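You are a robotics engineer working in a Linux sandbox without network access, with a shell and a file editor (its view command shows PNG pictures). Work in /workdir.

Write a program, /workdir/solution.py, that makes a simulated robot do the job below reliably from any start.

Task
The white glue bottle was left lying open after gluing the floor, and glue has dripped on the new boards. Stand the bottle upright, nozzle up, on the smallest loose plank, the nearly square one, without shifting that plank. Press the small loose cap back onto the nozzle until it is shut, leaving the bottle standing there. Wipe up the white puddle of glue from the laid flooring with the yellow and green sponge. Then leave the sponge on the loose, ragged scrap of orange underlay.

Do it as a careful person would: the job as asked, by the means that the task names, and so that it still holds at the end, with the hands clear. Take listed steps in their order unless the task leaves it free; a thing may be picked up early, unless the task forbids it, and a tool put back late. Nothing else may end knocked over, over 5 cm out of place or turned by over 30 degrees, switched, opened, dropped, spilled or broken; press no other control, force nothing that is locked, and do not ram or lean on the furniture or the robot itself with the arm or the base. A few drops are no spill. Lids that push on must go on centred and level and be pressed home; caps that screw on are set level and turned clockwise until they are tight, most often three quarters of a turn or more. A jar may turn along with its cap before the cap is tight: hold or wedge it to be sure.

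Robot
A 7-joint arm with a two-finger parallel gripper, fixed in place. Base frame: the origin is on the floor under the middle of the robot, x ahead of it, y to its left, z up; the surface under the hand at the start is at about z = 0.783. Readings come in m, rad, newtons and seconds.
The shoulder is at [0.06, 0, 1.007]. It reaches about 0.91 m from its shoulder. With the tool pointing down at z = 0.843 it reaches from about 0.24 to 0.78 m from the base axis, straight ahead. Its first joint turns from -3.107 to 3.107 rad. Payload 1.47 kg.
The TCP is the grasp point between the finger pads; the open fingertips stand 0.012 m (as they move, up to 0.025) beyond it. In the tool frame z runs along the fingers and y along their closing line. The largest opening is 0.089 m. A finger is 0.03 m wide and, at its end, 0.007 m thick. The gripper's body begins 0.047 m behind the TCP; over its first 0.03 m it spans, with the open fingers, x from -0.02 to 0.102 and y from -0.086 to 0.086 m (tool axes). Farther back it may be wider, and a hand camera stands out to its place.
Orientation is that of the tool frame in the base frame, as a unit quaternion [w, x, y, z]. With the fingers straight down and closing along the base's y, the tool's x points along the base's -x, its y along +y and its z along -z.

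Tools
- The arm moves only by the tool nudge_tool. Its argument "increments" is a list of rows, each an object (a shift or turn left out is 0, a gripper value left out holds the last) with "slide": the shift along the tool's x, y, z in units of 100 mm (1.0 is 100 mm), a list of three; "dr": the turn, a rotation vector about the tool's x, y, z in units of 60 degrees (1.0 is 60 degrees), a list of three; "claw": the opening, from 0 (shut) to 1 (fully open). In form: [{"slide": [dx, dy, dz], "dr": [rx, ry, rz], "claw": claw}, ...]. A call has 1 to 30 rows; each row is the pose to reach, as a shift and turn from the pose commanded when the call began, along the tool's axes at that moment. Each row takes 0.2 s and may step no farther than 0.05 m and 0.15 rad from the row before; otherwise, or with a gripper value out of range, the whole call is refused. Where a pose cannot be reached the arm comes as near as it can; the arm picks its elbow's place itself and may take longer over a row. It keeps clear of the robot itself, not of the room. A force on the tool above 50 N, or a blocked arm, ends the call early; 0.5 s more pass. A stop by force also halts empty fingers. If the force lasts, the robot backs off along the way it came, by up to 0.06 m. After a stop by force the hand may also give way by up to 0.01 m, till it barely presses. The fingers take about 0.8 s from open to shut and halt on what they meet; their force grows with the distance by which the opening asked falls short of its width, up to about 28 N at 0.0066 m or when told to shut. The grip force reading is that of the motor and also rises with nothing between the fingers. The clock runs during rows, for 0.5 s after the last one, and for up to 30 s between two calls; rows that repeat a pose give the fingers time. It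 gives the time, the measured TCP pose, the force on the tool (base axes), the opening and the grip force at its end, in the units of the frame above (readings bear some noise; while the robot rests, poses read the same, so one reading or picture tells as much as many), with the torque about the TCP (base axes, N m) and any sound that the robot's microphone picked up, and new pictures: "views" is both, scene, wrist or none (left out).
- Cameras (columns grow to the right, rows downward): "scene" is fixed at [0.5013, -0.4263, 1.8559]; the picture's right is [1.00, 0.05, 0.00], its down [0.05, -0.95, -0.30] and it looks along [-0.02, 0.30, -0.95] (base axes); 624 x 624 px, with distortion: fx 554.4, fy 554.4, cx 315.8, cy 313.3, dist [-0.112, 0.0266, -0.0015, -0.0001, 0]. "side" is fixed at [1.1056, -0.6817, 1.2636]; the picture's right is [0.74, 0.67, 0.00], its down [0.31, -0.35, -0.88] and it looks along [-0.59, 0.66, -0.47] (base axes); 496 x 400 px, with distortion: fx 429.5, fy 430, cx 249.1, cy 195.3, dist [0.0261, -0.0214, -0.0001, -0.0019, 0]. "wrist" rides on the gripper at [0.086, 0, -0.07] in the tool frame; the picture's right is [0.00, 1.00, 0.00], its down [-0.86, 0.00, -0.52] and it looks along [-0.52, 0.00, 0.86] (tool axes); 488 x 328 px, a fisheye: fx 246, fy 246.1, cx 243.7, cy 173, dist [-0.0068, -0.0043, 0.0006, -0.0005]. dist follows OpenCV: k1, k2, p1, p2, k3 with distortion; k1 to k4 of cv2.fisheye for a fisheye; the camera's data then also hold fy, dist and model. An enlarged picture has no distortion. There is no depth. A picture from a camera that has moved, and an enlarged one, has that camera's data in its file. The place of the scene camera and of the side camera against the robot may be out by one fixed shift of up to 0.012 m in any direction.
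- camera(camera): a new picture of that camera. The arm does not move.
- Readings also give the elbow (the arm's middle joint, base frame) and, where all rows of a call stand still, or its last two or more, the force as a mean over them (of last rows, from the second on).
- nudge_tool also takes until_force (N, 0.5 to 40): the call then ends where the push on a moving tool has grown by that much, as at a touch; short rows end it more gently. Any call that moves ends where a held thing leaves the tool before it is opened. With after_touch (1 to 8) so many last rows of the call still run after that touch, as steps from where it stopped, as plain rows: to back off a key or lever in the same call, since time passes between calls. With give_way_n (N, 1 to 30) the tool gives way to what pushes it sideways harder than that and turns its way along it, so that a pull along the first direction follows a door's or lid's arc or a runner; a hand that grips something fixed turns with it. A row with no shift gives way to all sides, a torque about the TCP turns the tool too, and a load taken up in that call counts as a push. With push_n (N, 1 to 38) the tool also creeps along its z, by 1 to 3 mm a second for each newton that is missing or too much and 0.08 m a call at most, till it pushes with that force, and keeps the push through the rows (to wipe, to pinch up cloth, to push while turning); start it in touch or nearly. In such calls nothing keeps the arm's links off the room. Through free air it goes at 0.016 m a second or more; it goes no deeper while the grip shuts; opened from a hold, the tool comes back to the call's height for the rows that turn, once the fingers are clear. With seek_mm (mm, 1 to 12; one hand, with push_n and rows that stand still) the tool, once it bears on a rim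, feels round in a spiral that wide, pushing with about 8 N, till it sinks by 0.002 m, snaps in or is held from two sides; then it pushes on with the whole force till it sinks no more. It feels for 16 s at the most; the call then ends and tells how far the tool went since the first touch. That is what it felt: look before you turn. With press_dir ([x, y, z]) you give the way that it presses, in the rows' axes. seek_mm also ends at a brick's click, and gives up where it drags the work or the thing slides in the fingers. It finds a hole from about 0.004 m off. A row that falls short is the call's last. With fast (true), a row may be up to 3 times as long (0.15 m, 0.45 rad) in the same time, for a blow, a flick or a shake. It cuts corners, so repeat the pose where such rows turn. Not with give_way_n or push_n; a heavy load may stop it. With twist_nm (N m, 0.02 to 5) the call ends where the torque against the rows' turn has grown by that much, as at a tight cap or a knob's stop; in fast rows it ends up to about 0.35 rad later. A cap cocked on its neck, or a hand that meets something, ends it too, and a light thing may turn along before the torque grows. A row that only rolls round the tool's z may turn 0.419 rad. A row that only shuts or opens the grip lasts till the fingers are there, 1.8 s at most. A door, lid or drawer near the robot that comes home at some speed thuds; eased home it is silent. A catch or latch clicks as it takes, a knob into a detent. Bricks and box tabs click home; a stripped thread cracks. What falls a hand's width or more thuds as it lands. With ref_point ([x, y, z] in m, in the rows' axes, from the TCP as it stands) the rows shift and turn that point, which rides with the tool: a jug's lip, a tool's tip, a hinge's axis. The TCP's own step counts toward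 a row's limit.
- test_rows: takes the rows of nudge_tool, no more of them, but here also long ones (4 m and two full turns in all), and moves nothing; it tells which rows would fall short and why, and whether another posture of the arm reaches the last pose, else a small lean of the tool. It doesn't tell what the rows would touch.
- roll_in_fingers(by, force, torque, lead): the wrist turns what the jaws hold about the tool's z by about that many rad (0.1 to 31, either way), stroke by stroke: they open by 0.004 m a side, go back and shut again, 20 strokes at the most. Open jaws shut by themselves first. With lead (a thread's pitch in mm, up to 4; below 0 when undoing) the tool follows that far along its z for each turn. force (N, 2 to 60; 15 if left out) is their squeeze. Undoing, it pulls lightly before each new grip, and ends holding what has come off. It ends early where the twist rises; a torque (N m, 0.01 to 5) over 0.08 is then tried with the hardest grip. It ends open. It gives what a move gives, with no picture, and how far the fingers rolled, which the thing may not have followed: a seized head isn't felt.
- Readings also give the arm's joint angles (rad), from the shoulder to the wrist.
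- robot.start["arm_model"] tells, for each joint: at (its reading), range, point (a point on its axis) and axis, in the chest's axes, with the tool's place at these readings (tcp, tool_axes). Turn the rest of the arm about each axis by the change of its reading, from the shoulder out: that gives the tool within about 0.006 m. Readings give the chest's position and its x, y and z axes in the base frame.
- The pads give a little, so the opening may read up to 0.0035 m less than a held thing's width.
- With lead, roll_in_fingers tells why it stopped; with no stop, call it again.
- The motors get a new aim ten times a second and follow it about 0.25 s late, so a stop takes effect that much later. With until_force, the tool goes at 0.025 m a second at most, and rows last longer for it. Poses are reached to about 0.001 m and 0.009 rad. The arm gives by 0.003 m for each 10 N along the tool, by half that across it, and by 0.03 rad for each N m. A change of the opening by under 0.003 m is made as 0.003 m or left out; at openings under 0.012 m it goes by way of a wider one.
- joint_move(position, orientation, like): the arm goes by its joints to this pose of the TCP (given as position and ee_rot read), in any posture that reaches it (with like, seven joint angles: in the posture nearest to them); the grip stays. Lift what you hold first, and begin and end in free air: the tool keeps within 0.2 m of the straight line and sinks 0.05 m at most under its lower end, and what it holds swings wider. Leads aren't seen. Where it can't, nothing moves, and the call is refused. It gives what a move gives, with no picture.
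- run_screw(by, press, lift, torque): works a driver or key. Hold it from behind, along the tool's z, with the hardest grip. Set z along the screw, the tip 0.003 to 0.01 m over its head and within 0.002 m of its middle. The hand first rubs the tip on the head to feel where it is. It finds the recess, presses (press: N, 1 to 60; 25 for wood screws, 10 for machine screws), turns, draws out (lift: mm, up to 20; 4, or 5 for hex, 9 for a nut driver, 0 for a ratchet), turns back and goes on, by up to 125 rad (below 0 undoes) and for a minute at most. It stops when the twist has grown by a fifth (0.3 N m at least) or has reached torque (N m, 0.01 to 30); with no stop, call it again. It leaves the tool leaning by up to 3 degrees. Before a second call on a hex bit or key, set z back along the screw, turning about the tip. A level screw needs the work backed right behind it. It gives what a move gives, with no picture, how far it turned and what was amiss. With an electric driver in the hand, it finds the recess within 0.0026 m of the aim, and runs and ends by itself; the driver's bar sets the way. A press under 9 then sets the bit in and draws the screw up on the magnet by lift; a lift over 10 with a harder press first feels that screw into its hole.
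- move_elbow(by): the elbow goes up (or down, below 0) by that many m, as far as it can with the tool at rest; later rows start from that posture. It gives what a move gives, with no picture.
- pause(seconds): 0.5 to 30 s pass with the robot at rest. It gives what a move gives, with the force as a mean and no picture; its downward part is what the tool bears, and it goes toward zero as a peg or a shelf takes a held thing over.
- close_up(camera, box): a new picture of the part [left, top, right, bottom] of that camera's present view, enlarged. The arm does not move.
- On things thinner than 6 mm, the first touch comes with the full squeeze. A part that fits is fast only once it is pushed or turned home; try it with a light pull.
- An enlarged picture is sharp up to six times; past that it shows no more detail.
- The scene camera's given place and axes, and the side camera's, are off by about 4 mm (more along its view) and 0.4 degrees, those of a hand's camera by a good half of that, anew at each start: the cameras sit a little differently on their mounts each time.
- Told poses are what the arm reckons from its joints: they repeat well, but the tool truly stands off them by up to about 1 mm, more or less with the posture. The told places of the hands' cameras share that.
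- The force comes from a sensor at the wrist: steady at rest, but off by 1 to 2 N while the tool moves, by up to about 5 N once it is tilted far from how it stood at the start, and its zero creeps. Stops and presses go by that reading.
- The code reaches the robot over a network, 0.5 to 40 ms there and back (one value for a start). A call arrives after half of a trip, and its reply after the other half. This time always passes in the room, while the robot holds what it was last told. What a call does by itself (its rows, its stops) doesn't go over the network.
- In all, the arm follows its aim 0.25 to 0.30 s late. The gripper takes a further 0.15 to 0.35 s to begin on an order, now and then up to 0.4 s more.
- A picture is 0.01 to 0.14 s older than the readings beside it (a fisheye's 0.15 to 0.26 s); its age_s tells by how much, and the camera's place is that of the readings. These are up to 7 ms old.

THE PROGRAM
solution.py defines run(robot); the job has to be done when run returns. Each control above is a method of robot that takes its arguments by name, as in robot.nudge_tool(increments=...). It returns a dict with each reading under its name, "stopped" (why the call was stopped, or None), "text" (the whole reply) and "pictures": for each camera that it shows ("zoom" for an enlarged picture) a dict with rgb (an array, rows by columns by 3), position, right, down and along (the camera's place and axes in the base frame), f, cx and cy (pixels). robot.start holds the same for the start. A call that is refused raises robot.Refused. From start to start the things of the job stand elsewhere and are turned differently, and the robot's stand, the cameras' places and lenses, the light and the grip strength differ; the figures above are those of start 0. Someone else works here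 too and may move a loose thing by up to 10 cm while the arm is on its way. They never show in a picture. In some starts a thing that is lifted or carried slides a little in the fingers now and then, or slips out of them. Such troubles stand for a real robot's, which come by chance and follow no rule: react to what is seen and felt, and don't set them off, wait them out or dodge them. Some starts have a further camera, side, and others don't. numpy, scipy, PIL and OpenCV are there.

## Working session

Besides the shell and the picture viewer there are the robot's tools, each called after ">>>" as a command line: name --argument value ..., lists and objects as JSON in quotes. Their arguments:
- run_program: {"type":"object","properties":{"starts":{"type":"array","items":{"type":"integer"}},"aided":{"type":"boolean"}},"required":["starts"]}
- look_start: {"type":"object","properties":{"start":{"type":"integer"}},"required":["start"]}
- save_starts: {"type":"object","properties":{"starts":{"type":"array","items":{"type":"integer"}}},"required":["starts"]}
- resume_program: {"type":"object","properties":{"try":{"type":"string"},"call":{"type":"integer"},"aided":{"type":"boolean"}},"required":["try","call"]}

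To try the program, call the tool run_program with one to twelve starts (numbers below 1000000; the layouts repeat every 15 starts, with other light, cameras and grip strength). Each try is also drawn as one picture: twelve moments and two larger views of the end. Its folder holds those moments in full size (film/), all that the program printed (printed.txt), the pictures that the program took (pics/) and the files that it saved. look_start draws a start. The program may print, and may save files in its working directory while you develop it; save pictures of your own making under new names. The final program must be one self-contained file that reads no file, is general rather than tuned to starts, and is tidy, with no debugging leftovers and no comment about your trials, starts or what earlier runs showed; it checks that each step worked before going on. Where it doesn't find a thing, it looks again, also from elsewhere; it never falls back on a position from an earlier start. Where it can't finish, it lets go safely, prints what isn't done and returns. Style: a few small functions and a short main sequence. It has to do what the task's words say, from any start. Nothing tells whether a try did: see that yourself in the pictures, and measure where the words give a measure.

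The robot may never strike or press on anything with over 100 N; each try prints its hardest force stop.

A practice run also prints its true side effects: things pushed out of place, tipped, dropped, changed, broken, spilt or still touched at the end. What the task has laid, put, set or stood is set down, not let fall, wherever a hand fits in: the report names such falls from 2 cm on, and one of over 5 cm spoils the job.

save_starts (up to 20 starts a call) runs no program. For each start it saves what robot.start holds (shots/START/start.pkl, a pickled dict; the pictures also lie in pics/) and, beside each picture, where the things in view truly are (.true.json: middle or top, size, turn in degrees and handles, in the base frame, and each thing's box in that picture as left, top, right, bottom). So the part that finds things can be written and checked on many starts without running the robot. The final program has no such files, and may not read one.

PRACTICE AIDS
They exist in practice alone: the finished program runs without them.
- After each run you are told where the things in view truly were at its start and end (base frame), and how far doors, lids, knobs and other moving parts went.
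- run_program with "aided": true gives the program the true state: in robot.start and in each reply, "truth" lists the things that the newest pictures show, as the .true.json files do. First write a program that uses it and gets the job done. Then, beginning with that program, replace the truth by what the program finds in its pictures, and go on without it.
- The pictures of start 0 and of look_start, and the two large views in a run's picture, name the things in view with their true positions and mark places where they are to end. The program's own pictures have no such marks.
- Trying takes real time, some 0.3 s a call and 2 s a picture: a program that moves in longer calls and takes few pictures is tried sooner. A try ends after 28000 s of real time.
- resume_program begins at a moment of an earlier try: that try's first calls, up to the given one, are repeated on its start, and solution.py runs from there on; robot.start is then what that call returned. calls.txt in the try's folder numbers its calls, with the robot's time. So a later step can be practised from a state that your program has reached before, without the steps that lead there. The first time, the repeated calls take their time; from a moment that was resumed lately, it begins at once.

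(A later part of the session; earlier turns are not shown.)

```bash
cd /workdir; cat dev/build.sh; cat solution.py | sed -n 1,420p
```

```text
#!/bin/bash
cd /workdir/dev; cat p1_geometry.py p2_vision.py p3_arm.py p4_find.py p5_task.py > main.py
f="main.py"; for h in "$@"; do f="$f h_$h.py"; done; cat $f > ../solution.py; python -m pyflakes main.py 2>/dev/null; python -c "import ast;ast.parse(open('/workdir/solution.py').read())"; wc -l main.py
"""Stand the glue bottle on the short plank, cap it, wipe up the glue and put the sponge away."""
from collections import namedtuple
from contextlib import suppress
from functools import partial
from itertools import cycle, product
from operator import attrgetter

import cv2
import numpy as np
from scipy import ndimage
from scipy.spatial.transform import Rotation

FLAT, UP = np.eye(3)[:2], np.eye(3)[2]
SHOULDER = np.array([0.06, 0.0, 1.007])
UNDERLAY, BOARDS = 0.783, 0.798  # heights of the two working levels
HIGH = 1.13  # a hand at this height clears the standing bottle
ROUNDS = 15  # steps and second tries allowed for the whole job
DROP = 15  # the size of a single drop of glue, in cells of 2 by 2 mm
GREY = np.array([1.05, 1.0, 0.94])  # the tint of the concrete floor in daylight
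OPEN = 0.089  # the widest opening
FAINT, CLEAR, SURE = 0.36, 0.5, 0.62  # scores from which a thing is glimpsed, seen, and beyond doubt
TIP = 0.025  # how far nearly shut fingers reach beyond the TCP
WAIST, SEAT, NOZZLE = 0.125, 0.217, 0.238  # from the bottle's foot: grip, shut cap's mouth, tip

# Outlines of the round things: (distance along the axis from the foot, radius).
BOTTLE = np.array([(0, 0), (0, .028), (.003, .0305), (.1685, .0305), (.1755, .0285), (.186, .018),
                   (.1867, .0195), (.2057, .0195), (.2057, .0113), (.2065, .0113), (.2095, .0083),
                   (.2143, .007), (.238, .0028), (.238, 0)])
NECK = np.vstack([(.15, .0305), BOTTLE[3:-3], (.2095, 0)])
CAP = np.array([(0, 0), (0, .007), (0, .0085), (.003, .0085), (.0036, .0074), (.025, .0062),
                (.027, .004), (.027, 0)])
# Edges of one fully open finger in the tool frame.
FINGER = np.array([[(.014, .0465, .011), (.014, .0505, .011)], [(.011, .0444, .0098), (-.011, .0444, .0098)],
                   [(-.0141, .0444, .007), (-.0141, .0444, -.015)], [(.015, .0522, .008), (.015, .0522, -.002)]])
# Balls (x, y, z, radius) that enclose the hand in the tool frame.
HAND = np.array([(0, 0, .015, .018), (0, .04, -.01, .02), (0, -.04, -.01, .02), (0, .062, -.06, .026),
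                 (0, -.062, -.06, .026), (.073, .015, -.07, .03), (.073, -.015, -.07, .03), (0, 0, -.11, .05),
                 (0, 0, -.17, .05), (0, 0, -.24, .06)])

Patch = namedtuple("Patch", "score middle yaw")
Solid = namedtuple("Solid", "score foot axis")
Site = namedtuple("Site", "bottle cap kerbs", defaults=[np.empty((0, 3))])  # the loose cap and what hems it in


class Trouble(Exception):
    """A step went wrong; another try may mend it."""


class Blocked(Trouble):
    """A finger has come down on something beside the thing to be gripped."""


# ---------------------------------------------------------------- geometry

def norm(v):
    return np.linalg.norm(v, axis=-1)


def unit(v):
    return v / norm(v)[..., None]


def at(point, z):
    return np.array([point[0], point[1], z])


def apart(a, b):
    return norm((a - b)[..., :2])


def heading(angle):
    return np.stack([np.cos(angle), np.sin(angle), np.zeros_like(angle)], -1)


def bearing(v):
    return np.arctan2(v[1], v[0])


def wrap(angle):
    return (angle + np.pi) % (2 * np.pi) - np.pi


def azimuth(point):
    return bearing(point - SHOULDER)


def standing(thing):
    return thing.axis[2] > 0.9


def lying(thing):
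    return abs(thing.axis[2]) < 0.5


def core(cap):
    return cap.foot + CAP[-1, 0] / 2 * cap.axis


def best(found, enough=1):
    """The thing with the highest score, or the first that scores enough."""
    top = Solid(0, None, None)
    for thing in found:
        if thing.score > enough:
            return thing
        top = max(top, thing, key=lambda one: one.score)
    return top


class Pose(namedtuple("Pose", "place yaw lean")):
    """A pose of the hand: its camera faces `yaw`, and the fingers lean that way from straight down."""

    @property
    def axes(self):
        out, cos, sin = heading(self.yaw), np.cos(self.lean), np.sin(self.lean)
        return np.column_stack([cos * out + sin * UP, (out[1], -out[0], 0), sin * out - cos * UP])

    @property
    def roll(self):
        """About the angle of the arm's last joint."""
        return wrap(azimuth(self.place) - self.yaw)

    @property
    def spare(self):
        """How much farther the arm could stretch."""
        fingers = self.axes[:, 2]
        span = self.place - 0.247 * fingers - SHOULDER
        return 0.649 - np.hypot(span @ fingers, norm(span - span @ fingers * fingers) - 0.076)

    def moved(self, shift):
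        return self._replace(place=self.place + shift)

    def back(self, distance):
        return self.moved(-distance * self.axes[:, 2])

    def aloft(self):
        """The nearest pose at travelling height that the arm can reach."""
        pose = self._replace(place=at(self.place, HIGH))
        while pose.spare < 0.03:
            pose = pose.moved(-0.01 * heading(azimuth(pose.place)))
        return pose

    def reachable(self):
        wrist = self.back(0.247).place
        return (abs(self.roll) < 2.8 and apart(wrist, SHOULDER) > 0.17
                and min(self.spare, self.back(0.07).spare) > 0.02)

    def room(self, bottle):
        """The gap between the standing bottle and the hand, with the wrist joint behind it."""
        joint = self.back(0.247).place - 0.076 * heading(azimuth(self.place))
        centres = np.vstack([self.place + HAND[:, :3] @ self.axes.T, joint])
        heights = np.arange(0, 0.25, 0.01)
        aside = apart(centres, bottle.foot)[:, None] - np.interp(heights, *BOTTLE[1:-1].T)
        return np.min(np.hypot(aside.clip(0), centres[:, 2:] - bottle.foot[2] - heights).T - [*HAND[:, 3], 0.055])

    def holding(self, solid):
        """A thing's pose in the tool frame."""
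        return solid._replace(foot=(solid.foot - self.place) @ self.axes, axis=solid.axis @ self.axes)

    def carrying(self, held):
        """The base-frame pose of a thing given in the tool frame."""
        return held._replace(foot=self.place + self.axes @ held.foot, axis=self.axes @ held.axis)


def peeking(point, yaw, lean):
    """A pose from which the wrist camera sees a point past the held sponge."""
    pose = Pose(point, yaw, lean)
    return pose.moved(-pose.axes @ (0.066, 0, 0.3))


def upright(held, foot, roll):
    """The pose of the hand that brings a held thing upright with its foot at a point."""
    pose = Pose(foot, azimuth(foot) - roll, np.arctan2(held.axis[0], -held.axis[2]))
    return pose.moved(-pose.axes @ held.foot)


# ---------------------------------------------------------------- pictures

def project(pic, points):
    """Pixels (column, row) of base-frame points; far outside for those out of the lens's field."""
    d = points - pic["position"]
    x, y, z = d @ pic["right"], d @ pic["down"], d @ pic["along"]
    k = pic.get("dist")
    if pic.get("model") == "fisheye":
        r = np.hypot(x, y) + 1e-12
        t = np.arctan2(r, z)
        scale = t * np.polyval([*k[::-1], 1], t * t) / r
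        a, b, seen = x * scale, y * scale, t < 1.0
    else:
        a, b = x / np.maximum(z, 1e-6), y / np.maximum(z, 1e-6)
        r2 = a * a + b * b
        seen = r2 < 1.5
        if k is not None:
            g = np.polyval([k[4], k[1], k[0], 1], r2)
            a, b = (a * g + 2 * k[2] * a * b + k[3] * (r2 + 2 * a * a),
                    b * g + 2 * k[3] * a * b + k[2] * (r2 + 2 * b * b))
    pixels = np.stack([pic["cx"] + pic["f"] * a, pic["cy"] + pic.get("fy", pic["f"]) * b], -1)
    return np.where(seen[..., None], pixels, -1e4).astype(np.float32)


def colour_cast(pic):
    """The camera's gain for each colour, from the grey things in its picture."""
    pixels = cv2.blur(pic["rgb"], (5, 5)).reshape(-1, 3)
    pixels = pixels[(pixels.min(1) > 60) & (pixels.max(1) < 240)]
    tints, cast = pixels / pixels[:, 1:2] / GREY, np.ones(3)
    for width in (0.22, 0.15, 0.1):
        cast = np.median(np.vstack([cast, tints[np.all(abs(tints / cast - 1) < width, 1)]]), 0)
    return cast.astype(np.float32)


def share(mask, window):
    """How much of a window, centred on each cell in turn, the mask fills."""
    return cv2.filter2D(mask.astype(np.float32), -1, window / window.sum(), borderType=cv2.BORDER_CONSTANT)


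class Plan:
    """A picture redrawn to scale from above at height z, with its colours sorted."""

    def __init__(self, pic, z, middle=(0.55, 0.0), reach=(0.5, 0.8), cell=0.003):
        x, y = (np.arange(m - r, m + r, cell) for m, r in zip(middle, np.resize(reach, 2)))
        self.cell = cell
        self.points = np.stack([*np.meshgrid(x, y), np.full((len(y), len(x)), z)], -1)
        rgb = cv2.remap(pic["rgb"] / pic["cast"], project(pic, self.points), None, cv2.INTER_LINEAR)
        r, g, b = np.moveaxis(cv2.GaussianBlur(rgb, (0, 0), 0.7) + 1, -1, 0)
        self.seen = r > 5
        light = np.median(r[self.seen]) if self.seen.any() else 255
        self.green = (g > 1.2 * r) & (g > 1.15 * b) & (g > 20)
        self.yellow = (2 * g - r - b > 0.2 * r + 5) & (b < 0.6 * g) & ~self.green
        self.drab = (g > 0.82 * r) & (g > 0.4 * light) & (b > 0.6 * g) & ~self.green
        self.pale = self.drab & (g > 0.7 * light)
        glaring = (r * pic["cast"][0] > 251) & (g * pic["cast"][1] < 215) & (b > 0.62 * g)
        self.orange = (r - 2 * g + b > 0.08 * r + 16) | glaring
        self.wood = (g < 0.82 * r) & (r > 50) & ~self.orange
        self.tint = np.where(self.seen, g / r, 0)
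        self.paleness = np.clip((self.tint - 0.65) / 0.25, 0, 1) * np.clip(g / light - 0.2, 0, 0.7) / 0.7

    def match(self, inside, around, length, width, gap):
        """The rectangle best filled by one mask and, past a gap, best ringed by another."""
        half = int((np.hypot(length, width) / 2 + gap + 0.025) / self.cell)
        x, y = np.meshgrid(*2 * [np.arange(-half, half + 1) * self.cell])
        yaws, scores = np.radians(np.arange(0, 180, 5)), []
        for yaw in yaws:
            beyond = np.maximum(abs(x * np.cos(yaw) + y * np.sin(yaw)) - length / 2,
                                abs(y * np.cos(yaw) - x * np.sin(yaw)) - width / 2)
            ring = (beyond > gap) & (beyond < gap + 0.015)
            scores.append(share(inside, beyond < 0) * share(around, ring))
        scores = np.array(scores)
        peak = self.points.reshape(-1, 3)[scores.max(0).argmax()]
        turns, rows, columns = np.nonzero((scores > scores.max() - 0.01) & (apart(self.points, peak) < 0.03))
        return Patch(scores.max(), self.points[rows, columns].mean(0), np.angle(np.exp(2j * yaws[turns]).sum()) / 2)

    def blobs(self):
        """The larger colourless shapes that lie on the work."""
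        labels, count = ndimage.label(ndimage.binary_opening(self.drab, iterations=int(0.014 / self.cell)))
        for part in (self.points[labels == n] for n in range(1, count + 1)):
            middle = part.mean(0)
            if (0.001 < len(part) * self.cell ** 2 < 0.03
                    and (self.wood | self.orange)[apart(self.points, middle) < 0.15].mean() > 0.45):
                yield Patch(0.7, middle, bearing(np.linalg.svd(part - middle, full_matrices=False)[2][0]))

    def spots(self, image, length, blur):
        """What stands out of an image once all that is longer than `length` is taken away."""
        half, streaks = int(length / 2 / self.cell), 0
        for step in heading(np.radians(np.arange(0, 180, 10)))[:, :2] * half:
            line = cv2.line(np.zeros((2 * half + 1,) * 2, np.uint8),
                            *(np.rint(half + side * step).astype(int) for side in (1, -1)), 1)
            streaks = np.maximum(streaks, cv2.morphologyEx(image, cv2.MORPH_OPEN, line))
        return cv2.GaussianBlur(image - streaks, (0, 0), blur / self.cell)

    def smears(self, within):
        """Where the boards are whiter than the wood round about."""
        boards = within & self.seen & ~ndimage.binary_dilation(self.orange, iterations=int(0.008 / self.cell))
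        return self.spots(np.where(boards, self.tint, np.median(self.tint[within])), 0.11, 0.001) > 0.065

    def specks(self, count):
        """The most striking small pale spots on the work."""
        half = int(0.022 / self.cell)
        score = self.spots(self.paleness, 0.044, 0.004)
        score *= ndimage.uniform_filter((self.wood | self.orange) * 1.0, 4 * half) > 0.5
        peaks = (score == ndimage.maximum_filter(score, half)) & (score > 0.08)
        return self.points[peaks][np.argsort(-score[peaks])[:count]]


def balance(shape):
    """How far from its foot the middle of a round thing's outline lies."""
    along = np.linspace(shape[0, 0], shape[-1, 0])
    return np.average(along, weights=np.interp(along, *shape.T))


def outline(shape, eye, foot, axis):
    """Points, cross directions and visibility of the edges of a round thing, for many poses."""
    foot, axis = foot[:, None], axis[:, None]
    high = np.sum((eye - foot) * axis, -1)
    aside = eye - foot - high[..., None] * axis
    far, front = norm(aside), unit(aside)
    steps = np.diff(shape, axis=0)
    slopes, ends = np.arctan2(-steps[:, 1], steps[:, 0]), np.r_[0, np.cumsum(norm(steps))]
    pitch = ends[-1] / 40

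    along = np.arange(pitch / 2, ends[-1], pitch).repeat(2)
    sides = np.column_stack([np.interp(along, ends, column) for column in shape.T])
    slope = slopes[np.searchsorted(ends, along) - 1]
    grazing = (sides[:, 1] - np.tan(slope) * (high - sides[:, 0])) / far
    side_angles = np.arccos(grazing.clip(-1, 1)) * np.resize([1, -1], len(along))

    sharp = (np.diff(slopes) > 0.6) | (np.diff(slopes) == 0)
    counts = np.maximum(8, 2 * np.pi * shape[1:-1][sharp, 1] / pitch).astype(int)
    rings = shape[1:-1][sharp].repeat(counts, 0)
    ring_angles = np.concatenate([(np.arange(n) + 0.5) * 2 * np.pi / n for n in counts])

    s, r = np.vstack([sides, rings]).T
    angle = np.hstack([side_angles, np.tile(ring_angles, (len(foot), 1))])
    out = np.cos(angle)[..., None] * front + np.sin(angle)[..., None] * np.cross(axis, front)
    points = foot + s[:, None] * axis + r[:, None] * out
    across = np.concatenate([np.cos(slope)[:, None] * out[:, :len(along)] + np.sin(slope)[:, None] * axis,
                             unit(np.cross(np.cross(axis, out), eye - points))[:, len(along):]], 1)
    visible = np.hstack([abs(grazing) < 1, np.ones((len(foot), len(rings)), bool)])
    for t in pitch * np.array([0.5, 2, 5, 10]) / np.hypot(high, far).mean():
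        radius = np.hypot((1 - t) * r * np.cos(angle) + t * far, (1 - t) * r * np.sin(angle))
        visible &= radius > np.interp(s + t * (high - s), *shape.T) - 1e-5
    return points, across, visible


def contrast(pic, image, points, step):
    """The change of colour from one side of each point to the other; NaN outside the picture."""
    one, other = (cv2.remap(image, project(pic, points + side * step), None, cv2.INTER_LINEAR,
                            borderValue=(np.nan,) * 3) for side in (1, -1))
    return norm(one - other)


def align(pic, edges, count, gaps):
    """A score, and the `count` parameters, each about -1 to 1, whose edges best match the picture."""
    rng = np.random.default_rng(0)
    top, cov = np.zeros(count), np.eye(count)
    pixel = norm(edges(top[None])[0].mean((0, 1)) - pic["position"]) / pic["f"]
    for gap in np.maximum(gaps, 1.2 * pixel):
        image = cv2.GaussianBlur(pic["rgb"], (0, 0), 0.6 * gap / pixel).astype(np.float32)
        for _ in range(5):
            trials = np.vstack([top, rng.multivariate_normal(top, cov, 30 * count).clip(-3, 3)])
            points, across, visible = edges(trials)
            change = contrast(pic, image, points, gap * across)
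            merits = np.average(np.nan_to_num(change / (change + 25)), 1, (visible & (change >= 0)) + 0.01)
            elite = trials[np.argsort(0.003 * np.sum(trials ** 2, 1) - merits)[:3 * count]]
            top = elite[0]
            cov = 0.3 * cov + 0.7 * (elite - top).T @ (elite - top) / len(elite)
        cov = cov + np.eye(count) * (0.2 * gap / gaps[0]) ** 2
    points, across, visible = edges(top[None])
    along = unit(np.cross(across, points - pic["position"]))
    edge, grain = (contrast(pic, image, points, gap * way) ** 2 for way in (across, along))
    return np.average(np.nan_to_num(edge / (edge + 16 * grain + 100), nan=0.3), weights=visible), top


def fit(pic, shape, guess, shifts, tilts, gaps):
    """The pose of a round thing near a guess, free to move by `shifts` and to swing by `tilts`."""
    half = balance(shape)

    def poses(values):
        axis = unit(guess.axis + values[:, len(shifts):] @ np.reshape(tilts, (-1, 3)))
        return guess.foot + half * (guess.axis - axis) + values[:, :len(shifts)] @ np.array(shifts), axis

    score, values = align(pic, lambda trials: outline(shape, pic["position"], *poses(trials)),
                          len(shifts) + len(tilts), gaps)
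    return Solid(score, *(part[0] for part in poses(values[None])))


def resting(pic, shape, point, postures, gaps):
    """The round thing at rest on the line of sight through a point, trying each posture of its axis."""
    half = balance(shape)

    def settle(point, axis, level, gaps):
        z = level + np.max((half - shape[:, 0]) * axis[2] + shape[:, 1] * norm(axis[:2]))
        sight = point - pic["position"]
        guess = Solid(0, point + sight * (z - point[2]) / sight[2] - half * axis, axis)
        tilts = [0.25 * np.cross(UP, axis)] if abs(axis[2]) < 0.5 else []
        return fit(pic, shape, guess, 2.5 * gaps[0] * FLAT, tilts, gaps)

    rough = best(settle(point, axis, (UNDERLAY + BOARDS) / 2, gaps[:-1]) for axis in postures)
    return best(settle(rough.foot + half * rough.axis, rough.axis, level, gaps[1:])
                for level in (UNDERLAY, BOARDS))


def mount_error(pic, place, axes):
    """A score, and how far the wrist camera is off its told place (tool axes), from the open fingers."""
    starts, ends = np.vstack([FINGER, FINGER * [1, -1, 1]]).swapaxes(0, 1) @ axes.T + place
    points = np.linspace(starts, ends, 8)
    across = unit(np.cross(ends - starts, points - pic["position"])).reshape(-1, 3)

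    def edges(trials):
        return points.reshape(-1, 3) - 0.003 * trials[:, None], across, np.ones((len(trials), len(across)), bool)

    score, values = align(pic, edges, 3, [0.002, 0.001, 0.0005])
    return score, 0.003 * values @ axes


# ---------------------------------------------------------------- the arm

class Arm:
    """Moves that check themselves, and pictures corrected for colour and for the wrist camera's place."""

    def __init__(self, robot):
        self.robot, self.state = robot, robot.start
        self.picked = None  # where the thing in the hand was taken from
        self.gape, self.width = OPEN, 0  # the opening before the grip, and the width of a rigid thing in it
        self.mount = 0.5, np.zeros(3)
        self.casts = {camera: colour_cast(pic) for camera, pic in robot.start["pictures"].items()}

    @property
    def place(self):
        return np.array(self.state["position"])

    @property
    def axes(self):
        return Rotation.from_quat(np.roll(self.state["ee_rot"], -1)).as_matrix()

    @property
    def pose(self):
        yaw = bearing(self.axes[:, 1]) + np.pi / 2
        return Pose(self.place, yaw, np.arctan2(heading(yaw) @ self.axes[:, 2], -self.axes[2, 2]))

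    def go(self, goal, step=0.03, pivot=np.zeros(3), **options):
        """Move so that the tool point `pivot` goes straight; tell whether a touch ended the move."""
```

```bash
cd /workdir; cat solution.py | sed -n 421,780p
```

```text
        start = self.pose
        swing = wrap(goal.yaw - start.yaw)
        if abs(swing) > 0.3:
            swing = azimuth(goal.place) - goal.roll - azimuth(start.place) + start.roll
        first, last = start.place + start.axes @ pivot, goal.place + goal.axes @ pivot
        count = int(max(norm(last - first) / step, np.hypot(swing, goal.lean - start.lean) / 0.09)) + 1
        path = [Pose(first + t * (last - first), start.yaw + t * swing, start.lean + t * (goal.lean - start.lean))
                for t in np.arange(1, count + 1) / count]
        for done in range(0, count, 30):
            rows = [{"slide": list((pose.place - pose.axes @ pivot - self.place) @ self.axes * 10),
                     "dr": list(Rotation.from_matrix(self.axes.T @ pose.axes).as_rotvec() / np.radians(60))}
                    for pose in path[done:done + 30]]
            self.state = self.robot.nudge_tool(increments=rows, **options)
            self.check_hold()
            if "as was asked" in (self.state["stopped"] or ""):
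                return True
            if self.state["stopped"]:
                raise Trouble(self.state["stopped"])
        if norm(self.place - goal.place) > 0.015:
            raise Trouble("a pose was out of reach")
        return False

    def shift(self, shift, **options):
        return self.go(self.pose.moved(shift), **options)

    def grip(self, opening):
        self.state = self.robot.nudge_tool(increments=[{"claw": opening / OPEN}])

    def check_hold(self):
        state = self.state
        if self.picked and ("left the tool" in (state["stopped"] or "")
                            or state["opening"] < self.width - 0.004 or state["grasp_force"] < 1.5):
            self.picked = None
            raise Trouble("the fingers lost their hold")

    def hover(self, pose):
        """Rise, and go over everything to travelling height above a pose."""
        goal = pose.aloft()
        if norm(goal.place - self.place) < 0.005 and np.allclose(goal.axes, self.axes, atol=0.03):
            return
        self.go(self.pose.aloft())
        self.go(self.pose._replace(lean=0).aloft())
        level = goal._replace(lean=0).aloft()
        try:
            self.state = self.robot.joint_move(
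                position=list(level.place), like=[azimuth(level.place), 0, 0, 1.8, 0, 1.3, level.roll],
                orientation=list(np.roll(Rotation.from_matrix(level.axes).as_quat(), 1)))
        except self.robot.Refused:
            self.go(level)
        self.go(goal)

    def approach(self, pose, distance):
        """Come to a distance before a pose: directly if it is near, otherwise over the top."""
        goal = pose.back(distance)
        if norm(goal.place - self.place) > 0.05 or not np.allclose(goal.axes, self.axes, atol=0.3):
            self.hover(goal)
        self.go(goal)

    def take(self, pose, narrowest, widest, gape=OPEN, squeeze=0):
        """Reach in to a pose, close the fingers and check the width of what they hold."""
        self.gape = gape
        self.grip(gape)
        if self.go(pose, until_force=5):
            if norm(self.place - pose.place) > 0.008:
                raise Blocked("something is in the way of the fingers")
            self.go(self.pose.back(0.001))
        self.grip(squeeze)
        if not narrowest < self.state["opening"] < widest:
            raise Trouble("the fingers did not close on the thing")
        self.picked, self.width = self.pose, 0 if squeeze else self.state["opening"]
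        self.check_hold()

    def release(self):
        """Open the fingers as far as they were before the grip, draw back and open them fully."""
        self.picked = None
        self.grip(self.gape)
        if self.place[2] < HIGH - 0.02:
            self.go(self.pose.back(0.1 if self.pose.back(0.1).spare > 0.01 else 0.05))
        self.gape = OPEN
        self.grip(OPEN)

    def set_down(self, pose, depth=0.008):
        """Lower the held thing from above until it touches, at most `depth` below a pose, and let go."""
        self.go(pose._replace(place=at(pose.place, self.place[2])), step=0.02)
        if not self.go(pose.moved(-depth * UP), step=0.004, until_force=4):
            raise Trouble("there was nothing to set the thing on")
        self.release()

    def let_go(self):
        """Put back whatever is held, and draw the hand clear."""
        if self.picked:
            with suppress(Trouble, self.robot.Refused):
                self.shift(0.04 * UP)
                self.set_down(self.picked, 0.03)
        with suppress(Trouble, self.robot.Refused):
            self.release()
            self.go(self.pose.aloft())

    def picture(self, camera):
        pic = self.robot.camera(camera=camera)["pictures"][camera]
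        if camera == "wrist" and self.state["opening"] > OPEN - 0.001:
            self.mount = max(self.mount, mount_error(pic, self.place, self.axes), key=lambda m: m[0])
        return self.corrected(pic, camera)

    def corrected(self, pic, camera):
        error = self.axes @ self.mount[1] if camera == "wrist" else 0
        return {**pic, "position": pic["position"] + error, "camera": camera, "cast": self.casts[camera]}

    def zoom(self, pic, point, radius):
        """An enlargement round a point, from the camera that has just taken `pic`."""
        size = np.array(pic["rgb"].shape[1::-1])
        half = np.clip(pic["f"] * radius / norm(point - pic["position"]), 20, size.min() / 2 - 1)
        centre = np.clip(project(pic, point), half, size - half)
        reply = self.robot.close_up(camera=pic["camera"], box=[int(v) for v in (*centre - half, *centre + half)])
        return self.corrected(reply["pictures"]["zoom"], pic["camera"])

    def look_at(self, point):
        """A wrist picture of a point from travelling height."""
        pose = Pose(point, azimuth(point), 0).aloft()
        self.hover(pose._replace(lean=np.arctan2(apart(point, pose.place), 0.4) + 0.15))
        return self.picture("wrist")

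    def views(self):
        """Pictures of the whole work: from above with the arm out of the way, then from the hand."""
        for side in np.array([1.4, -1.4]) * (1 if self.place[1] > 0 else -1):
            self.hover(Pose(SHOULDER + 0.33 * heading(side), side, 0))
            yield self.picture("scene")
        for reach, angle in [(0.4, 0.6), (0.4, -0.4), (0.65, -0.6), (0.65, 0.0), (0.65, 0.6)]:
            yield self.look_at(SHOULDER + reach * heading(angle))


# ---------------------------------------------------------------- finding things

def find(arm, name, finder, closer=lambda found: found, least=SURE):
    """A thing from the first view that shows it clearly and that a closer look bears out."""
    for pic in arm.views():
        found = finder(arm, pic)
        if found.score > least:
            with suppress(Trouble):
                return closer(found)
    raise Trouble(f"the {name} is nowhere to be seen")


def confirm(found, name, least=SURE):
    if found.score < least:
        raise Trouble(f"the {name} is not where it was seen")
    return found


def sharpened(arm, finder, patch):
    """A patch as the wrist camera sees it from above, unless that view is unclear."""
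    near = finder(arm, arm.look_at(patch.middle))
    return near if near.score > SURE and apart(near.middle, patch.middle) < 0.15 else patch


def plank_in(arm, pic):
    plan = Plan(pic, BOARDS)
    return plan.match(plan.wood | plan.drab, plan.orange, 0.15, 0.112, 0.004)


def puddle_in(arm, pic):
    plan = Plan(pic, BOARDS)
    return plan.match(plan.pale, plan.wood, 0.05, 0.035, 0.022)


def scrap_in(arm, pic):
    plan = Plan(pic, BOARDS)
    return plan.match(plan.orange | plan.green, plan.wood, 0.2, 0.07, 0.015)


def sponge_in(arm, pic):
    """The sponge by its green face, or by its yellow one if it has turned over."""
    def face(colour):
        rough = Plan(pic, BOARDS + 0.03)
        middle = rough.match(colour(rough), ~colour(rough), 0.09, 0.062, 0).middle
        plan = Plan(pic, BOARDS + 0.03, middle[:2], 0.1, 0.001)
        return plan.match(colour(plan), ~colour(plan), 0.09, 0.062, 0)

    return best(map(face, map(attrgetter, ("green", "yellow"))), 0.7)



def bottle_in(arm, pic):
    """The bottle, standing or lying: tried at long pale shapes, on the plank, and at other shapes."""
    plan = Plan(pic, BOARDS + 0.03)
    masks = (plan.pale & (plan.tint > tint) for tint in (0.82, 0.88, 0.93))
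    leads = [plan.match(mask, ~mask & plan.seen, 0.2, 0.05, 0.01) for mask in masks]
    leads += [Patch(0.8, plank_in(arm, pic).middle + balance(BOTTLE) * UP, 0.0), *plan.blobs()]
    return best((resting(arm.zoom(pic, middle, 0.18), BOTTLE, middle, [UP, heading(yaw), -heading(yaw)],
                         [0.006, 0.003, 0.0015])
                 for _, middle, yaw in sorted(leads, key=lambda lead: -lead.score)), SURE)


def cap_in(arm, pic, **area):
    """The loose cap, standing, upside down or lying."""
    postures = [UP, -UP, *unit(heading(np.arange(8) * np.pi / 4) - 0.08 * UP)]
    return best((resting(arm.zoom(pic, point, 0.04), CAP, point, postures, [0.002, 0.001, 0.0004])
                 for point in Plan(pic, BOARDS, **area).specks(2 if area else 10)), SURE)


def kerbs_in(pic, cap):
    """Points on top of what rises from the underlay round a cap that rests on it."""
    low, high = (Plan(pic, z, cap.foot[:2], 0.07, 0.001) for z in (UNDERLAY, BOARDS))
    raised = ndimage.binary_opening(~(low.orange | high.orange), np.ones((21, 21)))
    return high.points[raised & (core(cap)[2] < BOARDS + 0.003)]


def bottle_near(pic, bottle):
    """The bottle's exact pose from a near view; a lying one may be propped up, or the other way round."""
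    if standing(bottle):
        return confirm(fit(pic, BOTTLE, bottle, 0.001 * FLAT, [], [0.002, 0.001]), "bottle", FAINT)
    middle, way = bottle.foot + balance(BOTTLE) * bottle.axis, heading(bearing(bottle.axis))
    shifts, tilts = np.vstack([FLAT, unit(middle - pic["position"])]), np.array([5 * np.cross(UP, way), 2 * UP])
    axes = unit(np.array([side * way + rise * UP for side, rise in product((1, -1), (0, 0.17, -0.17))]))
    return confirm(best(fit(pic, BOTTLE, Solid(0, middle - balance(BOTTLE) * axis, axis), slack * shifts, slack * tilts,
                            np.geomspace(slack, 0.001, 4)) for axis in axes for slack in (0.003, 0.008)), "bottle", CLEAR)


def bottle_in_hand(arm, held):
    """The held bottle's pose in the tool frame, allowing for a sideways slide and a swing."""
    pose = arm.pose
    bottle, out = pose.carrying(held), heading(pose.yaw)
    seen = fit(arm.picture("wrist"), BOTTLE, bottle, [0.01 * out], [0.08 * out], [0.006, 0.003, 0.001])
    return pose.holding(seen) if seen.score > 0.33 else held


def neck_near(arm, bottle, ways=FLAT):
    """The standing bottle's exact place, as far as it may vary in two ways, from its shoulder and collar."""
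    pic = arm.zoom(arm.picture("wrist"), bottle.foot + 0.2 * UP, 0.05)
    return confirm(fit(pic, NECK, bottle, 0.004 * ways, [], [0.003, 0.001, 0.0005]), "nozzle", FAINT)


def cap_on(arm, bottle):
    """The best fit of the cap on the nozzle."""
    seat = Solid(0, bottle.foot + SEAT * UP, UP)
    pic = arm.zoom(arm.picture("wrist"), seat.foot + 0.01 * UP, 0.03)
    return fit(pic, CAP, seat, np.diag([0.0005, 0.0005, 0.0015]), [], [0.001, 0.0004])


def cap_in_hand(arm, held):
    """The held cap's pose in the tool frame, allowing for a slide downwards and a swing."""
    pose = arm.pose
    cap, across = pose.carrying(held), pose.axes[:, 1]
    pic = arm.zoom(arm.picture("wrist"), core(cap), 0.025)
    cap = fit(pic, CAP, cap, [0.003 * UP, 0.0005 * across],
              [0.04 * np.cross(across, cap.axis), 0.01 * across], [0.001, 0.0005, 0.0003])
    return pose.holding(cap)


# ---------------------------------------------------------------- the bottle

def first_reachable(poses):
    return next((pose for pose in poses if pose.reachable()), None)


def needed(pose, name):
    if pose is None:
        raise Trouble(f"the {name} is out of reach")
    return pose


def raising_grip(bottle):
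    """A grip from which the bottle can be set upright, if the arm reaches one."""
    waist = bottle.foot + WAIST * bottle.axis
    if standing(bottle):
        grips = (Pose(waist, azimuth(waist) - roll, -1.19) for roll in (1.48, -1.48, 1.1, -1.1))
    else:
        grips = (Pose(waist, bearing(-bottle.axis), lean) for lean in (0.38, 0.3, 0.21))
    return first_reachable(grip.back(-0.002) for grip in grips)


def fetching_grip(bottle):
    """A grip at the lying bottle's balance point, leaning outwards if the reach asks for it."""
    middle = bottle.foot + 0.09 * bottle.axis
    yaws = sorted([bearing(bottle.axis), bearing(-bottle.axis)], key=lambda yaw: abs(wrap(azimuth(middle) - yaw)))
    return first_reachable(Pose(middle, yaw, lean).back(-0.002) for yaw in yaws for lean in np.arange(0, 0.7, 0.08))


def roll_clear(arm, pic):
    """Draw the lying bottle, between the open fingers, sideways to where the underlay is barest."""
    way = max(arm.axes[:, 1], -arm.axes[:, 1],
              key=lambda way: Plan(pic, BOARDS, (arm.place + 0.075 * way)[:2], 0.04).orange.mean())
    arm.shift(0.002 * UP)
    arm.shift(0.042 * way, step=0.002, until_force=12)


def take_bottle(arm, bottle, gripper):
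    """Approach, look again from near and grip; gives the bottle's pose in the tool frame."""
    distance = 0.1 if standing(bottle) else 0.07
    arm.approach(needed(gripper(bottle), "bottle"), distance)
    pic = arm.picture("wrist")
    bottle = bottle_near(pic, bottle)
    grip = needed(gripper(bottle), "bottle")
    arm.approach(grip, distance - 0.01)
    try:
        arm.take(grip, 0.054, 0.065)
    except Blocked:
        if lying(bottle):
            roll_clear(arm, pic)
        raise
    return arm.pose.holding(bottle)


def free_spot(plan, bottle, cap):
    """The roomiest pose on the bare underlay from which the lying bottle can be raised."""
    taken = ndimage.binary_opening(~plan.orange, iterations=3)
    for s in np.arange(0, NOZZLE, 0.01):
        taken &= apart(plan.points, bottle.foot + s * bottle.axis) > 0.055
    if cap.score > CLEAR:
        taken |= apart(plan.points, cap.foot) < 0.02
    room = ndimage.distance_transform_edt(~taken) * plan.cell
    feet = plan.points[room > 0.02][::3]
    spots = []
    for swing in np.radians(np.arange(-60, 61, 10)):
        axis = heading(bearing(bottle.axis) + swing)
        margins = [ndimage.map_coordinates(room, (feet + s * axis - plan.points[0, 0]).T[1::-1] / plan.cell, order=0) - r
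                   for s, r in [(0.01, 0.04), (0.06, 0.03), (WAIST, 0.055), (0.18, 0.025), (NOZZLE, 0.005)]]
        spots += [Solid(margin - 0.005 * abs(swing), at(foot, UNDERLAY + 0.0305), axis)
                  for margin, foot in zip(np.min(margins, 0), feet) if margin > 0]
    for spot in sorted(spots, key=lambda spot: -spot.score):
        grip = raising_grip(spot)
        if grip and grip.spare > 0.05 and abs(grip.roll) < 2.6:
            return spot
    raise Trouble("there is no room to raise the bottle")


def fetch_bottle(arm, bottle, plank):
    """Lay the bottle where the hand can get round it."""
    pic = arm.look_at((plank.middle + 2 * bottle.foot) / 3)
    spot = free_spot(Plan(pic, UNDERLAY), bottle, cap_in(arm, pic))
    held = take_bottle(arm, bottle, fetching_grip)
    arm.shift(0.035 * UP, step=0.01)
    pose = arm.pose
    pose = pose._replace(yaw=pose.yaw + bearing(spot.axis) - bearing(pose.carrying(held).axis))
    arm.set_down(pose._replace(place=spot.foot - pose.axes @ held.foot))


def stand_bottle(arm, bottle, spot):
    """Raise the bottle about its foot, carry it low to a spot on the boards' level and set it down."""
    held = take_bottle(arm, bottle, raising_grip)
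    roll, height = np.copysign(1.48, arm.pose.roll), BOARDS + 0.05
    arm.shift(0.035 * UP, step=0.01)
    arm.go(upright(held, at(arm.pose.carrying(held).foot, height), roll), pivot=held.foot)
    held = bottle_in_hand(arm, held)
    arm.go(upright(held, at(arm.pose.carrying(held).foot, height), roll))
    if Plan(arm.picture("scene"), BOARDS, spot[:2], 0.035).orange.mean() > 0.1:
        raise Trouble("the plank is not where it was seen")
    arm.go(upright(held, at(spot, height), roll), step=0.02)
    arm.set_down(upright(bottle_in_hand(arm, held), at(spot, BOARDS), roll), 0.015)


def examine_bottle(arm, plank, bottle):
    """Whether the bottle stands on the plank, and its pose from a closer look."""
    pic = arm.look_at(bottle.foot + 0.1 * bottle.axis)
    if not standing(bottle):
        return False, bottle_near(pic, bottle)
    offset = heading(plank.yaw + np.array([0, np.pi / 2])) @ (bottle.foot - plank.middle)
    placed = np.all(abs(offset) < (0.045, 0.03))
    guesses = (bottle._replace(foot=at(bottle.foot, level)) for level in (BOARDS, BOARDS if placed else UNDERLAY))
    return placed, neck_near(arm, best(fit(pic, BOTTLE, guess, 0.012 * FLAT, [], [0.006, 0.003, 0.001])
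```

```bash
cd /workdir; cat solution.py | sed -n 781,1100p
```

```text
                                       for guess in guesses))


# ---------------------------------------------------------------- the cap

def roomy(poses, bottle):
    return (pose for pose in poses if pose.reachable() and pose.room(bottle) > 0.003)


def roomiest(poses, bottle):
    """The first reachable pose that leaves the standing bottle ample room, or else the most."""
    return max(roomy(poses, bottle), key=lambda pose: min(pose.room(bottle), 0.035), default=None)


def skew(cap, grip):
    """From 0 for a grip across the cap to 1 for one from end to end."""
    return min(abs(cap.axis @ grip.axes[:, 1]), 1)


def span(cap, grip):
    """How wide the fingers open to go round the cap."""
    return 0.012 + 0.027 * skew(cap, grip) + 0.015 * np.sqrt(1 - skew(cap, grip) ** 2)


def leeway(site, grip):
    """The gap, as far as it matters, between the opened fingers and the kerbs."""
    x, y, z = ((site.kerbs - grip.place) @ grip.axes).T
    return np.max([abs(x) - 0.015, abs(y) - span(site.cap, grip) / 2 - 0.008, z - TIP], 0).min(initial=0.004)


def capping_grip(site):
    """A grip from straight above from which the cap can be put on, if there is room for one."""
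    cap = site.cap
    if lying(cap):
        tips = at(cap.foot + 0.02 * cap.axis, core(cap)[2] - 0.006)
        yaws = [bearing(cap.axis), bearing(-cap.axis)]
    else:
        tips = core(cap) - 0.003 * UP
        yaws = [azimuth(tips) + side * roll for roll, side in product(np.arange(0, 2.8, 0.45), (1, -1))]
    grips = (Pose(tips, yaw, 0).back(TIP) for yaw in yaws)
    return roomiest((grip for grip in grips if leeway(site, grip) > 0.003), site.bottle)


def cap_grip(site):
    """A capping grip, or else a pinch with the fingers' corners that will do to move the cap."""
    cap, pinches = site.cap, []
    yaws = bearing(cap.axis) + np.pi / 8 * np.array(sorted(range(16), key=lambda n: n % 4 > 0))
    for rise, lean, yaw in product([-0.004] if lying(cap) else [-0.004, 0.006], (0, 0.3, -0.3, 0.55), yaws):
        pose = Pose(core(cap) + rise * UP, yaw, lean)
        if not 0.45 < skew(cap, pose) < 0.97:
            pinches += [pose.moved(pose.axes @ (x, 0, -TIP)) for x in (0.01, -0.01) if x * lean >= 0]
    return capping_grip(site) or max(roomy(pinches, site.bottle), key=partial(leeway, site), default=None)


def cap_near(arm, site):
    """The cap's exact pose, seen from where the hand is about to take it, or else from past the bottle."""
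    grip, foot = cap_grip(site), site.cap.foot
    if grip:
        arm.approach(grip, 0.07)
    else:
        arm.hover(Pose(foot, bearing(foot - site.bottle.foot), 0))
    pic = arm.picture("wrist")
    cap = confirm(cap_in(arm, pic, middle=foot[:2], reach=0.05, cell=0.001), "cap", 0.55)
    return Site(site.bottle, cap, kerbs_in(pic, cap))


def find_cap(arm, bottle):
    return find(arm, "cap", cap_in, lambda cap: cap_near(arm, Site(bottle, cap)), CLEAR)


def take_cap(arm, site):
    """Grip the cap with the fingertips and lift it; gives its pose in the tool frame."""
    grip = needed(cap_grip(site), "cap")
    arm.approach(grip, 0.04)
    arm.take(grip, 0.009, span(site.cap, grip) - 0.008, gape=span(site.cap, grip))
    held = arm.pose.holding(site.cap)
    arm.shift(0.03 * UP, step=0.01)
    axis = unit(held.axis * [1, 0, 1])
    return held._replace(foot=core(held) * [1, 0, 1] - CAP[-1, 0] / 2 * axis, axis=axis)


def bare_floor(arm, plank, taken):
    """The spot nearest to the plank on a wide, bare stretch of the laid boards, well away from a taken one."""
    plan = Plan(next(arm.views()), BOARDS)
    room = ndimage.distance_transform_edt(ndimage.binary_closing(plan.wood, iterations=2)) * plan.cell
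    labels = ndimage.label(room > 0.03)[0]
    laid = labels == np.bincount(labels[labels > 0], minlength=1).argmax()
    spots = plan.points[laid & (room > 0.085) & (abs(apart(plan.points, SHOULDER) - 0.47) < 0.15)
                        & (apart(plan.points, taken) > 0.18)]
    return needed(min(spots, key=partial(apart, plank.middle), default=None), "bare floor")


def free_cap(arm, site, plank):
    """Move a cap that is hard to get at out into the open, setting the bottle aside if it is in the way."""
    if not cap_grip(site):
        bottle = site.bottle
        site = site._replace(bottle=bottle._replace(foot=bare_floor(arm, plank, site.cap.foot)))
        needed(cap_grip(site), "cap")
        stand_bottle(arm, bottle, site.bottle.foot)
    spot = bare_floor(arm, plank, site.bottle.foot)
    with suppress(Trouble):
        site = cap_near(arm, site)
    take_cap(arm, site)
    arm.go(arm.pose.aloft())
    arm.set_down(Pose(at(spot, arm.picked.place[2]), azimuth(spot) - arm.picked.roll, arm.picked.lean), 0.04)


def press_cap(arm, held, bottle, roll):
    """Feel the held cap over the nozzle and press it until it snaps shut."""
    for offset in (0, 0.0025, -0.0025, 0.005, -0.005):
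        pose = upright(held, bottle.foot + (NOZZLE + 0.03) * UP, roll)
        look = pose._replace(place=bottle.foot + 0.2 * UP - pose.axes @ (0.025, 0, 0.105))
        corner = look._replace(place=at(look.place, max(pose.place[2], look.place[2])))
        arm.go(corner)
        arm.go(look)
        bottle, held = neck_near(arm, bottle, arm.axes.T[:2]), cap_in_hand(arm, held)
        arm.go(corner)
        pose = upright(held, bottle.foot + (NOZZLE + 0.005) * UP, roll)
        arm.go(pose.moved(offset * heading(pose.yaw)), step=0.01)
        if not arm.shift(-0.014 * UP, step=0.002, until_force=3):
            for force in (18, 25):
                arm.shift(-0.022 * UP, step=0.003, until_force=force)
                if "snap" in str(arm.state.get("heard")):
                    return arm.release()
        arm.go(pose, step=0.01)
    raise Trouble("the cap did not snap shut")


def cap_bottle(arm, site):
    """Bring the cap from wherever it is and shut it; one that is upside down is only laid on its side."""
    held, bottle = take_cap(arm, site), site.bottle
    if arm.pose.carrying(held).axis[2] < -0.5:
        arm.go(arm.pose._replace(lean=0.9))
        return arm.set_down(arm.picked._replace(lean=0.9), 0.02)
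    arm.go(arm.pose.aloft())
    held = cap_in_hand(arm, held)
    roll = 0 if held.axis[2] < -0.95 else np.copysign(1.48, arm.pose.roll)
    arm.go(upright(held, at(bottle.foot, HIGH + (0.03 if roll else -0.035)), roll))
    press_cap(arm, held, bottle, roll)


# ---------------------------------------------------------------- the sponge

LEANS = np.arange(0, 0.65, 0.1)
SWINGS = sorted(np.arange(-1.5, 1.6, 0.25), key=abs)


def on_sponge(middle, level, yaw, lean):
    """The hand round a sponge that lies on a level."""
    return Pose(at(middle, level + 0.016 + 0.008 * lean), yaw, lean).back(0.02)


def stowing(scrap, lean):
    """A pose with the sponge on the scrap, as nearly lengthwise as the reach allows at this lean."""
    yaws = (scrap.yaw + swing + half for swing, half in product(SWINGS, (0, np.pi)))
    return first_reachable(on_sponge(scrap.middle, BOARDS + 0.003, yaw, lean) for yaw in yaws
                           if np.cos(yaw - azimuth(scrap.middle)) > -0.1)


def sponge_grip(sponge, scrap, bottle):
    """A grip across the sponge, if possible with the least lean that lets it be laid flat on the scrap."""
    least = next((lean for lean in LEANS if stowing(scrap, lean - 0.03)), LEANS[-1])
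    grips = [on_sponge(sponge.middle, BOARDS, sponge.yaw + half, lean) for lean in LEANS for half in (0, np.pi)]
    grips.sort(key=lambda grip: (grip.lean < least, abs(grip.lean - least), abs(grip.roll)))
    return needed(roomiest(grips, bottle), "sponge")


def take_sponge(arm, sponge, scrap, bottle):
    """Approach, look again from near, grip and lift."""
    arm.approach(sponge_grip(sponge, scrap, bottle), 0.12)
    grip = sponge_grip(confirm(sponge_in(arm, arm.picture("wrist")), "sponge"), scrap, bottle)
    arm.approach(grip, 0.09)
    arm.go(grip.back(0.05))
    arm.take(grip, 0.04, 0.06, squeeze=0.046)
    arm.shift(0.04 * UP, step=0.01)
    arm.go(arm.pose.aloft())


def turned(grip, point, yaw):
    """The hand with the sponge over a point and along a direction, with the wrist least twisted."""
    return min((grip._replace(place=at(point, grip.place[2]), yaw=yaw + half) for half in (0, np.pi)),
               key=lambda pose: abs(pose.roll))


def glue_left(arm, middle):
    """Points of glue and of underlay round the puddle's place, from three looks past the held sponge."""
    yaw, glue, underlay = azimuth(middle), [], []
    for offset in (-0.11, 0, 0.11):
        spot = middle + offset * heading(yaw)
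        arm.go(peeking(spot, yaw, 0))
        plan = Plan(arm.picture("wrist"), BOARDS, middle[:2], 0.25, 0.002)
        strip = abs((plan.points - spot) @ heading(yaw)) < 0.056
        glue.append(plan.points[plan.smears(strip) & (apart(plan.points, middle) < 0.145)])
        underlay.append(plan.points[plan.orange])
    return np.vstack(glue), np.vstack(underlay)


def lanes(glue, underlay, yaw):
    """How much underlay the sponge would touch, and its strokes, to and fro, over the glue."""
    axes = heading(np.array([yaw, yaw + np.pi / 2]))
    low, high = np.percentile(glue @ axes.T, [0, 100], axis=0)
    middle, (reach, aside) = (low + high) / 2, (high - low) / 2 - (0, 0.01)
    offsets = [0, 0, aside, -aside, 0] if aside > 0.008 else [0, 0]
    touched = np.all(abs(underlay @ axes.T - middle) < (reach + 0.1, max(offsets) + 0.04), 1).sum()
    return touched, yaw, [(middle + [(-way * (reach + 0.05), offset), (way * (reach + 0.005), offset)]) @ axes
                          for offset, way in zip(offsets, cycle((1, -1)))]


def stroke(arm, over, start, end):
    """Set the sponge down at one point and draw it slowly, pressed on the boards, to another."""
    for height in (arm.place[2], over.place[2] + 0.015):
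        arm.go(over._replace(place=at(start, height)))
    arm.shift(-0.03 * UP, step=0.004, until_force=3)
    for point in np.linspace(start, end, int(apart(start, end) / 0.06) + 2)[1:]:
        arm.go(over._replace(place=at(point, arm.place[2])), step=0.0022, push_n=7,
               press_dir=list(-UP @ over.axes))
    arm.shift(0.02 * UP, step=0.01)


def wipe(arm, puddle):
    """Wipe patch after patch, along the puddle's length if the underlay allows, until no glue shows."""
    for _ in range(6):
        glue, underlay = glue_left(arm, puddle.middle)
        if len(glue) < DROP:
            return
        patch = max((glue[apart(glue, point) < 0.055] for point in glue[::5]), key=len)
        touched, yaw, strokes = min((lanes(patch, underlay, puddle.yaw + swing) for swing in SWINGS),
                                    key=lambda plan: plan[0] // 10)
        if touched > 10 and len(glue) < 8 * DROP:
            return
        over = turned(arm.picked, patch.mean(0), yaw)
        for ends in strokes:
            stroke(arm, over, *(ends - 0.02 * over.axes[:, 2]))
        arm.shift(0.04 * UP)
    if len(glue_left(arm, puddle.middle)[0]) > 8 * DROP:
        raise Trouble("glue is left on the boards")


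def stow_sponge(arm, scrap):
    """Set the held sponge on the scrap, flat if the reach allows."""
    pose = needed(next(filter(None, (stowing(scrap, arm.picked.lean + tilt) for tilt in LEANS)), None), "scrap")
    arm.go(peeking(scrap.middle + 0.02 * UP, azimuth(scrap.middle), 0.35))
    if Plan(arm.picture("wrist"), BOARDS, scrap.middle[:2], 0.025, 0.001).orange.mean() < 0.9:
        raise Trouble("the scrap is not where it was seen")
    rise = 0.04 * (pose.lean - arm.picked.lean)
    arm.go(pose.moved(0.05 * UP))
    arm.go(pose.moved(rise * UP), step=0.003, until_force=3)
    arm.release()


# ---------------------------------------------------------------- the job

STEPS = ["standing the bottle on the plank", "shutting the cap", "wiping up the glue",
         "leaving the sponge on the scrap"]


def advance(arm, job):
    """Look at how things stand, and do the first step that is still open."""
    job["puddle"] = job["puddle"] or find(arm, "puddle", puddle_in)
    plank = find(arm, "plank", plank_in)
    placed, bottle = find(arm, "bottle", bottle_in, partial(examine_bottle, arm, plank), FAINT)
    job["done"] = int(placed)
    if not placed:
        if not raising_grip(bottle):
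            return fetch_bottle(arm, bottle, plank)
        return stand_bottle(arm, bottle, sharpened(arm, plank_in, plank).middle)

    cap = cap_on(arm, bottle)
    if cap.score < FAINT or cap.foot[2] > BOARDS + SEAT + 0.002:
        site = Site(bottle, cap) if cap.score > FAINT else find_cap(arm, bottle)
        return cap_bottle(arm, site) if capping_grip(site) else free_cap(arm, site, plank)

    job["done"] = 2 + job["wiped"]
    sponge, scrap = find(arm, "sponge", sponge_in), find(arm, "scrap", scrap_in)
    if job["wiped"] and apart(sponge.middle, scrap.middle) < 0.04:
        job["done"] = 4
        return
    scrap = sharpened(arm, scrap_in, scrap)
    take_sponge(arm, sponge, scrap, bottle)
    if not job["wiped"]:
        wipe(arm, job["puddle"])
        job["wiped"] = True
    stow_sponge(arm, scrap)


def run(robot):
    arm, job = Arm(robot), {"done": 0, "puddle": None, "wiped": False}
    for _ in range(ROUNDS):
        try:
            advance(arm, job)
        except (Trouble, robot.Refused) as trouble:
            print("Looking again:", trouble)
            arm.let_go()
        if job["done"] == len(STEPS):
            print("The job is done.")
            return
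    print("Not done:", "; ".join(STEPS[job["done"]:]))
```

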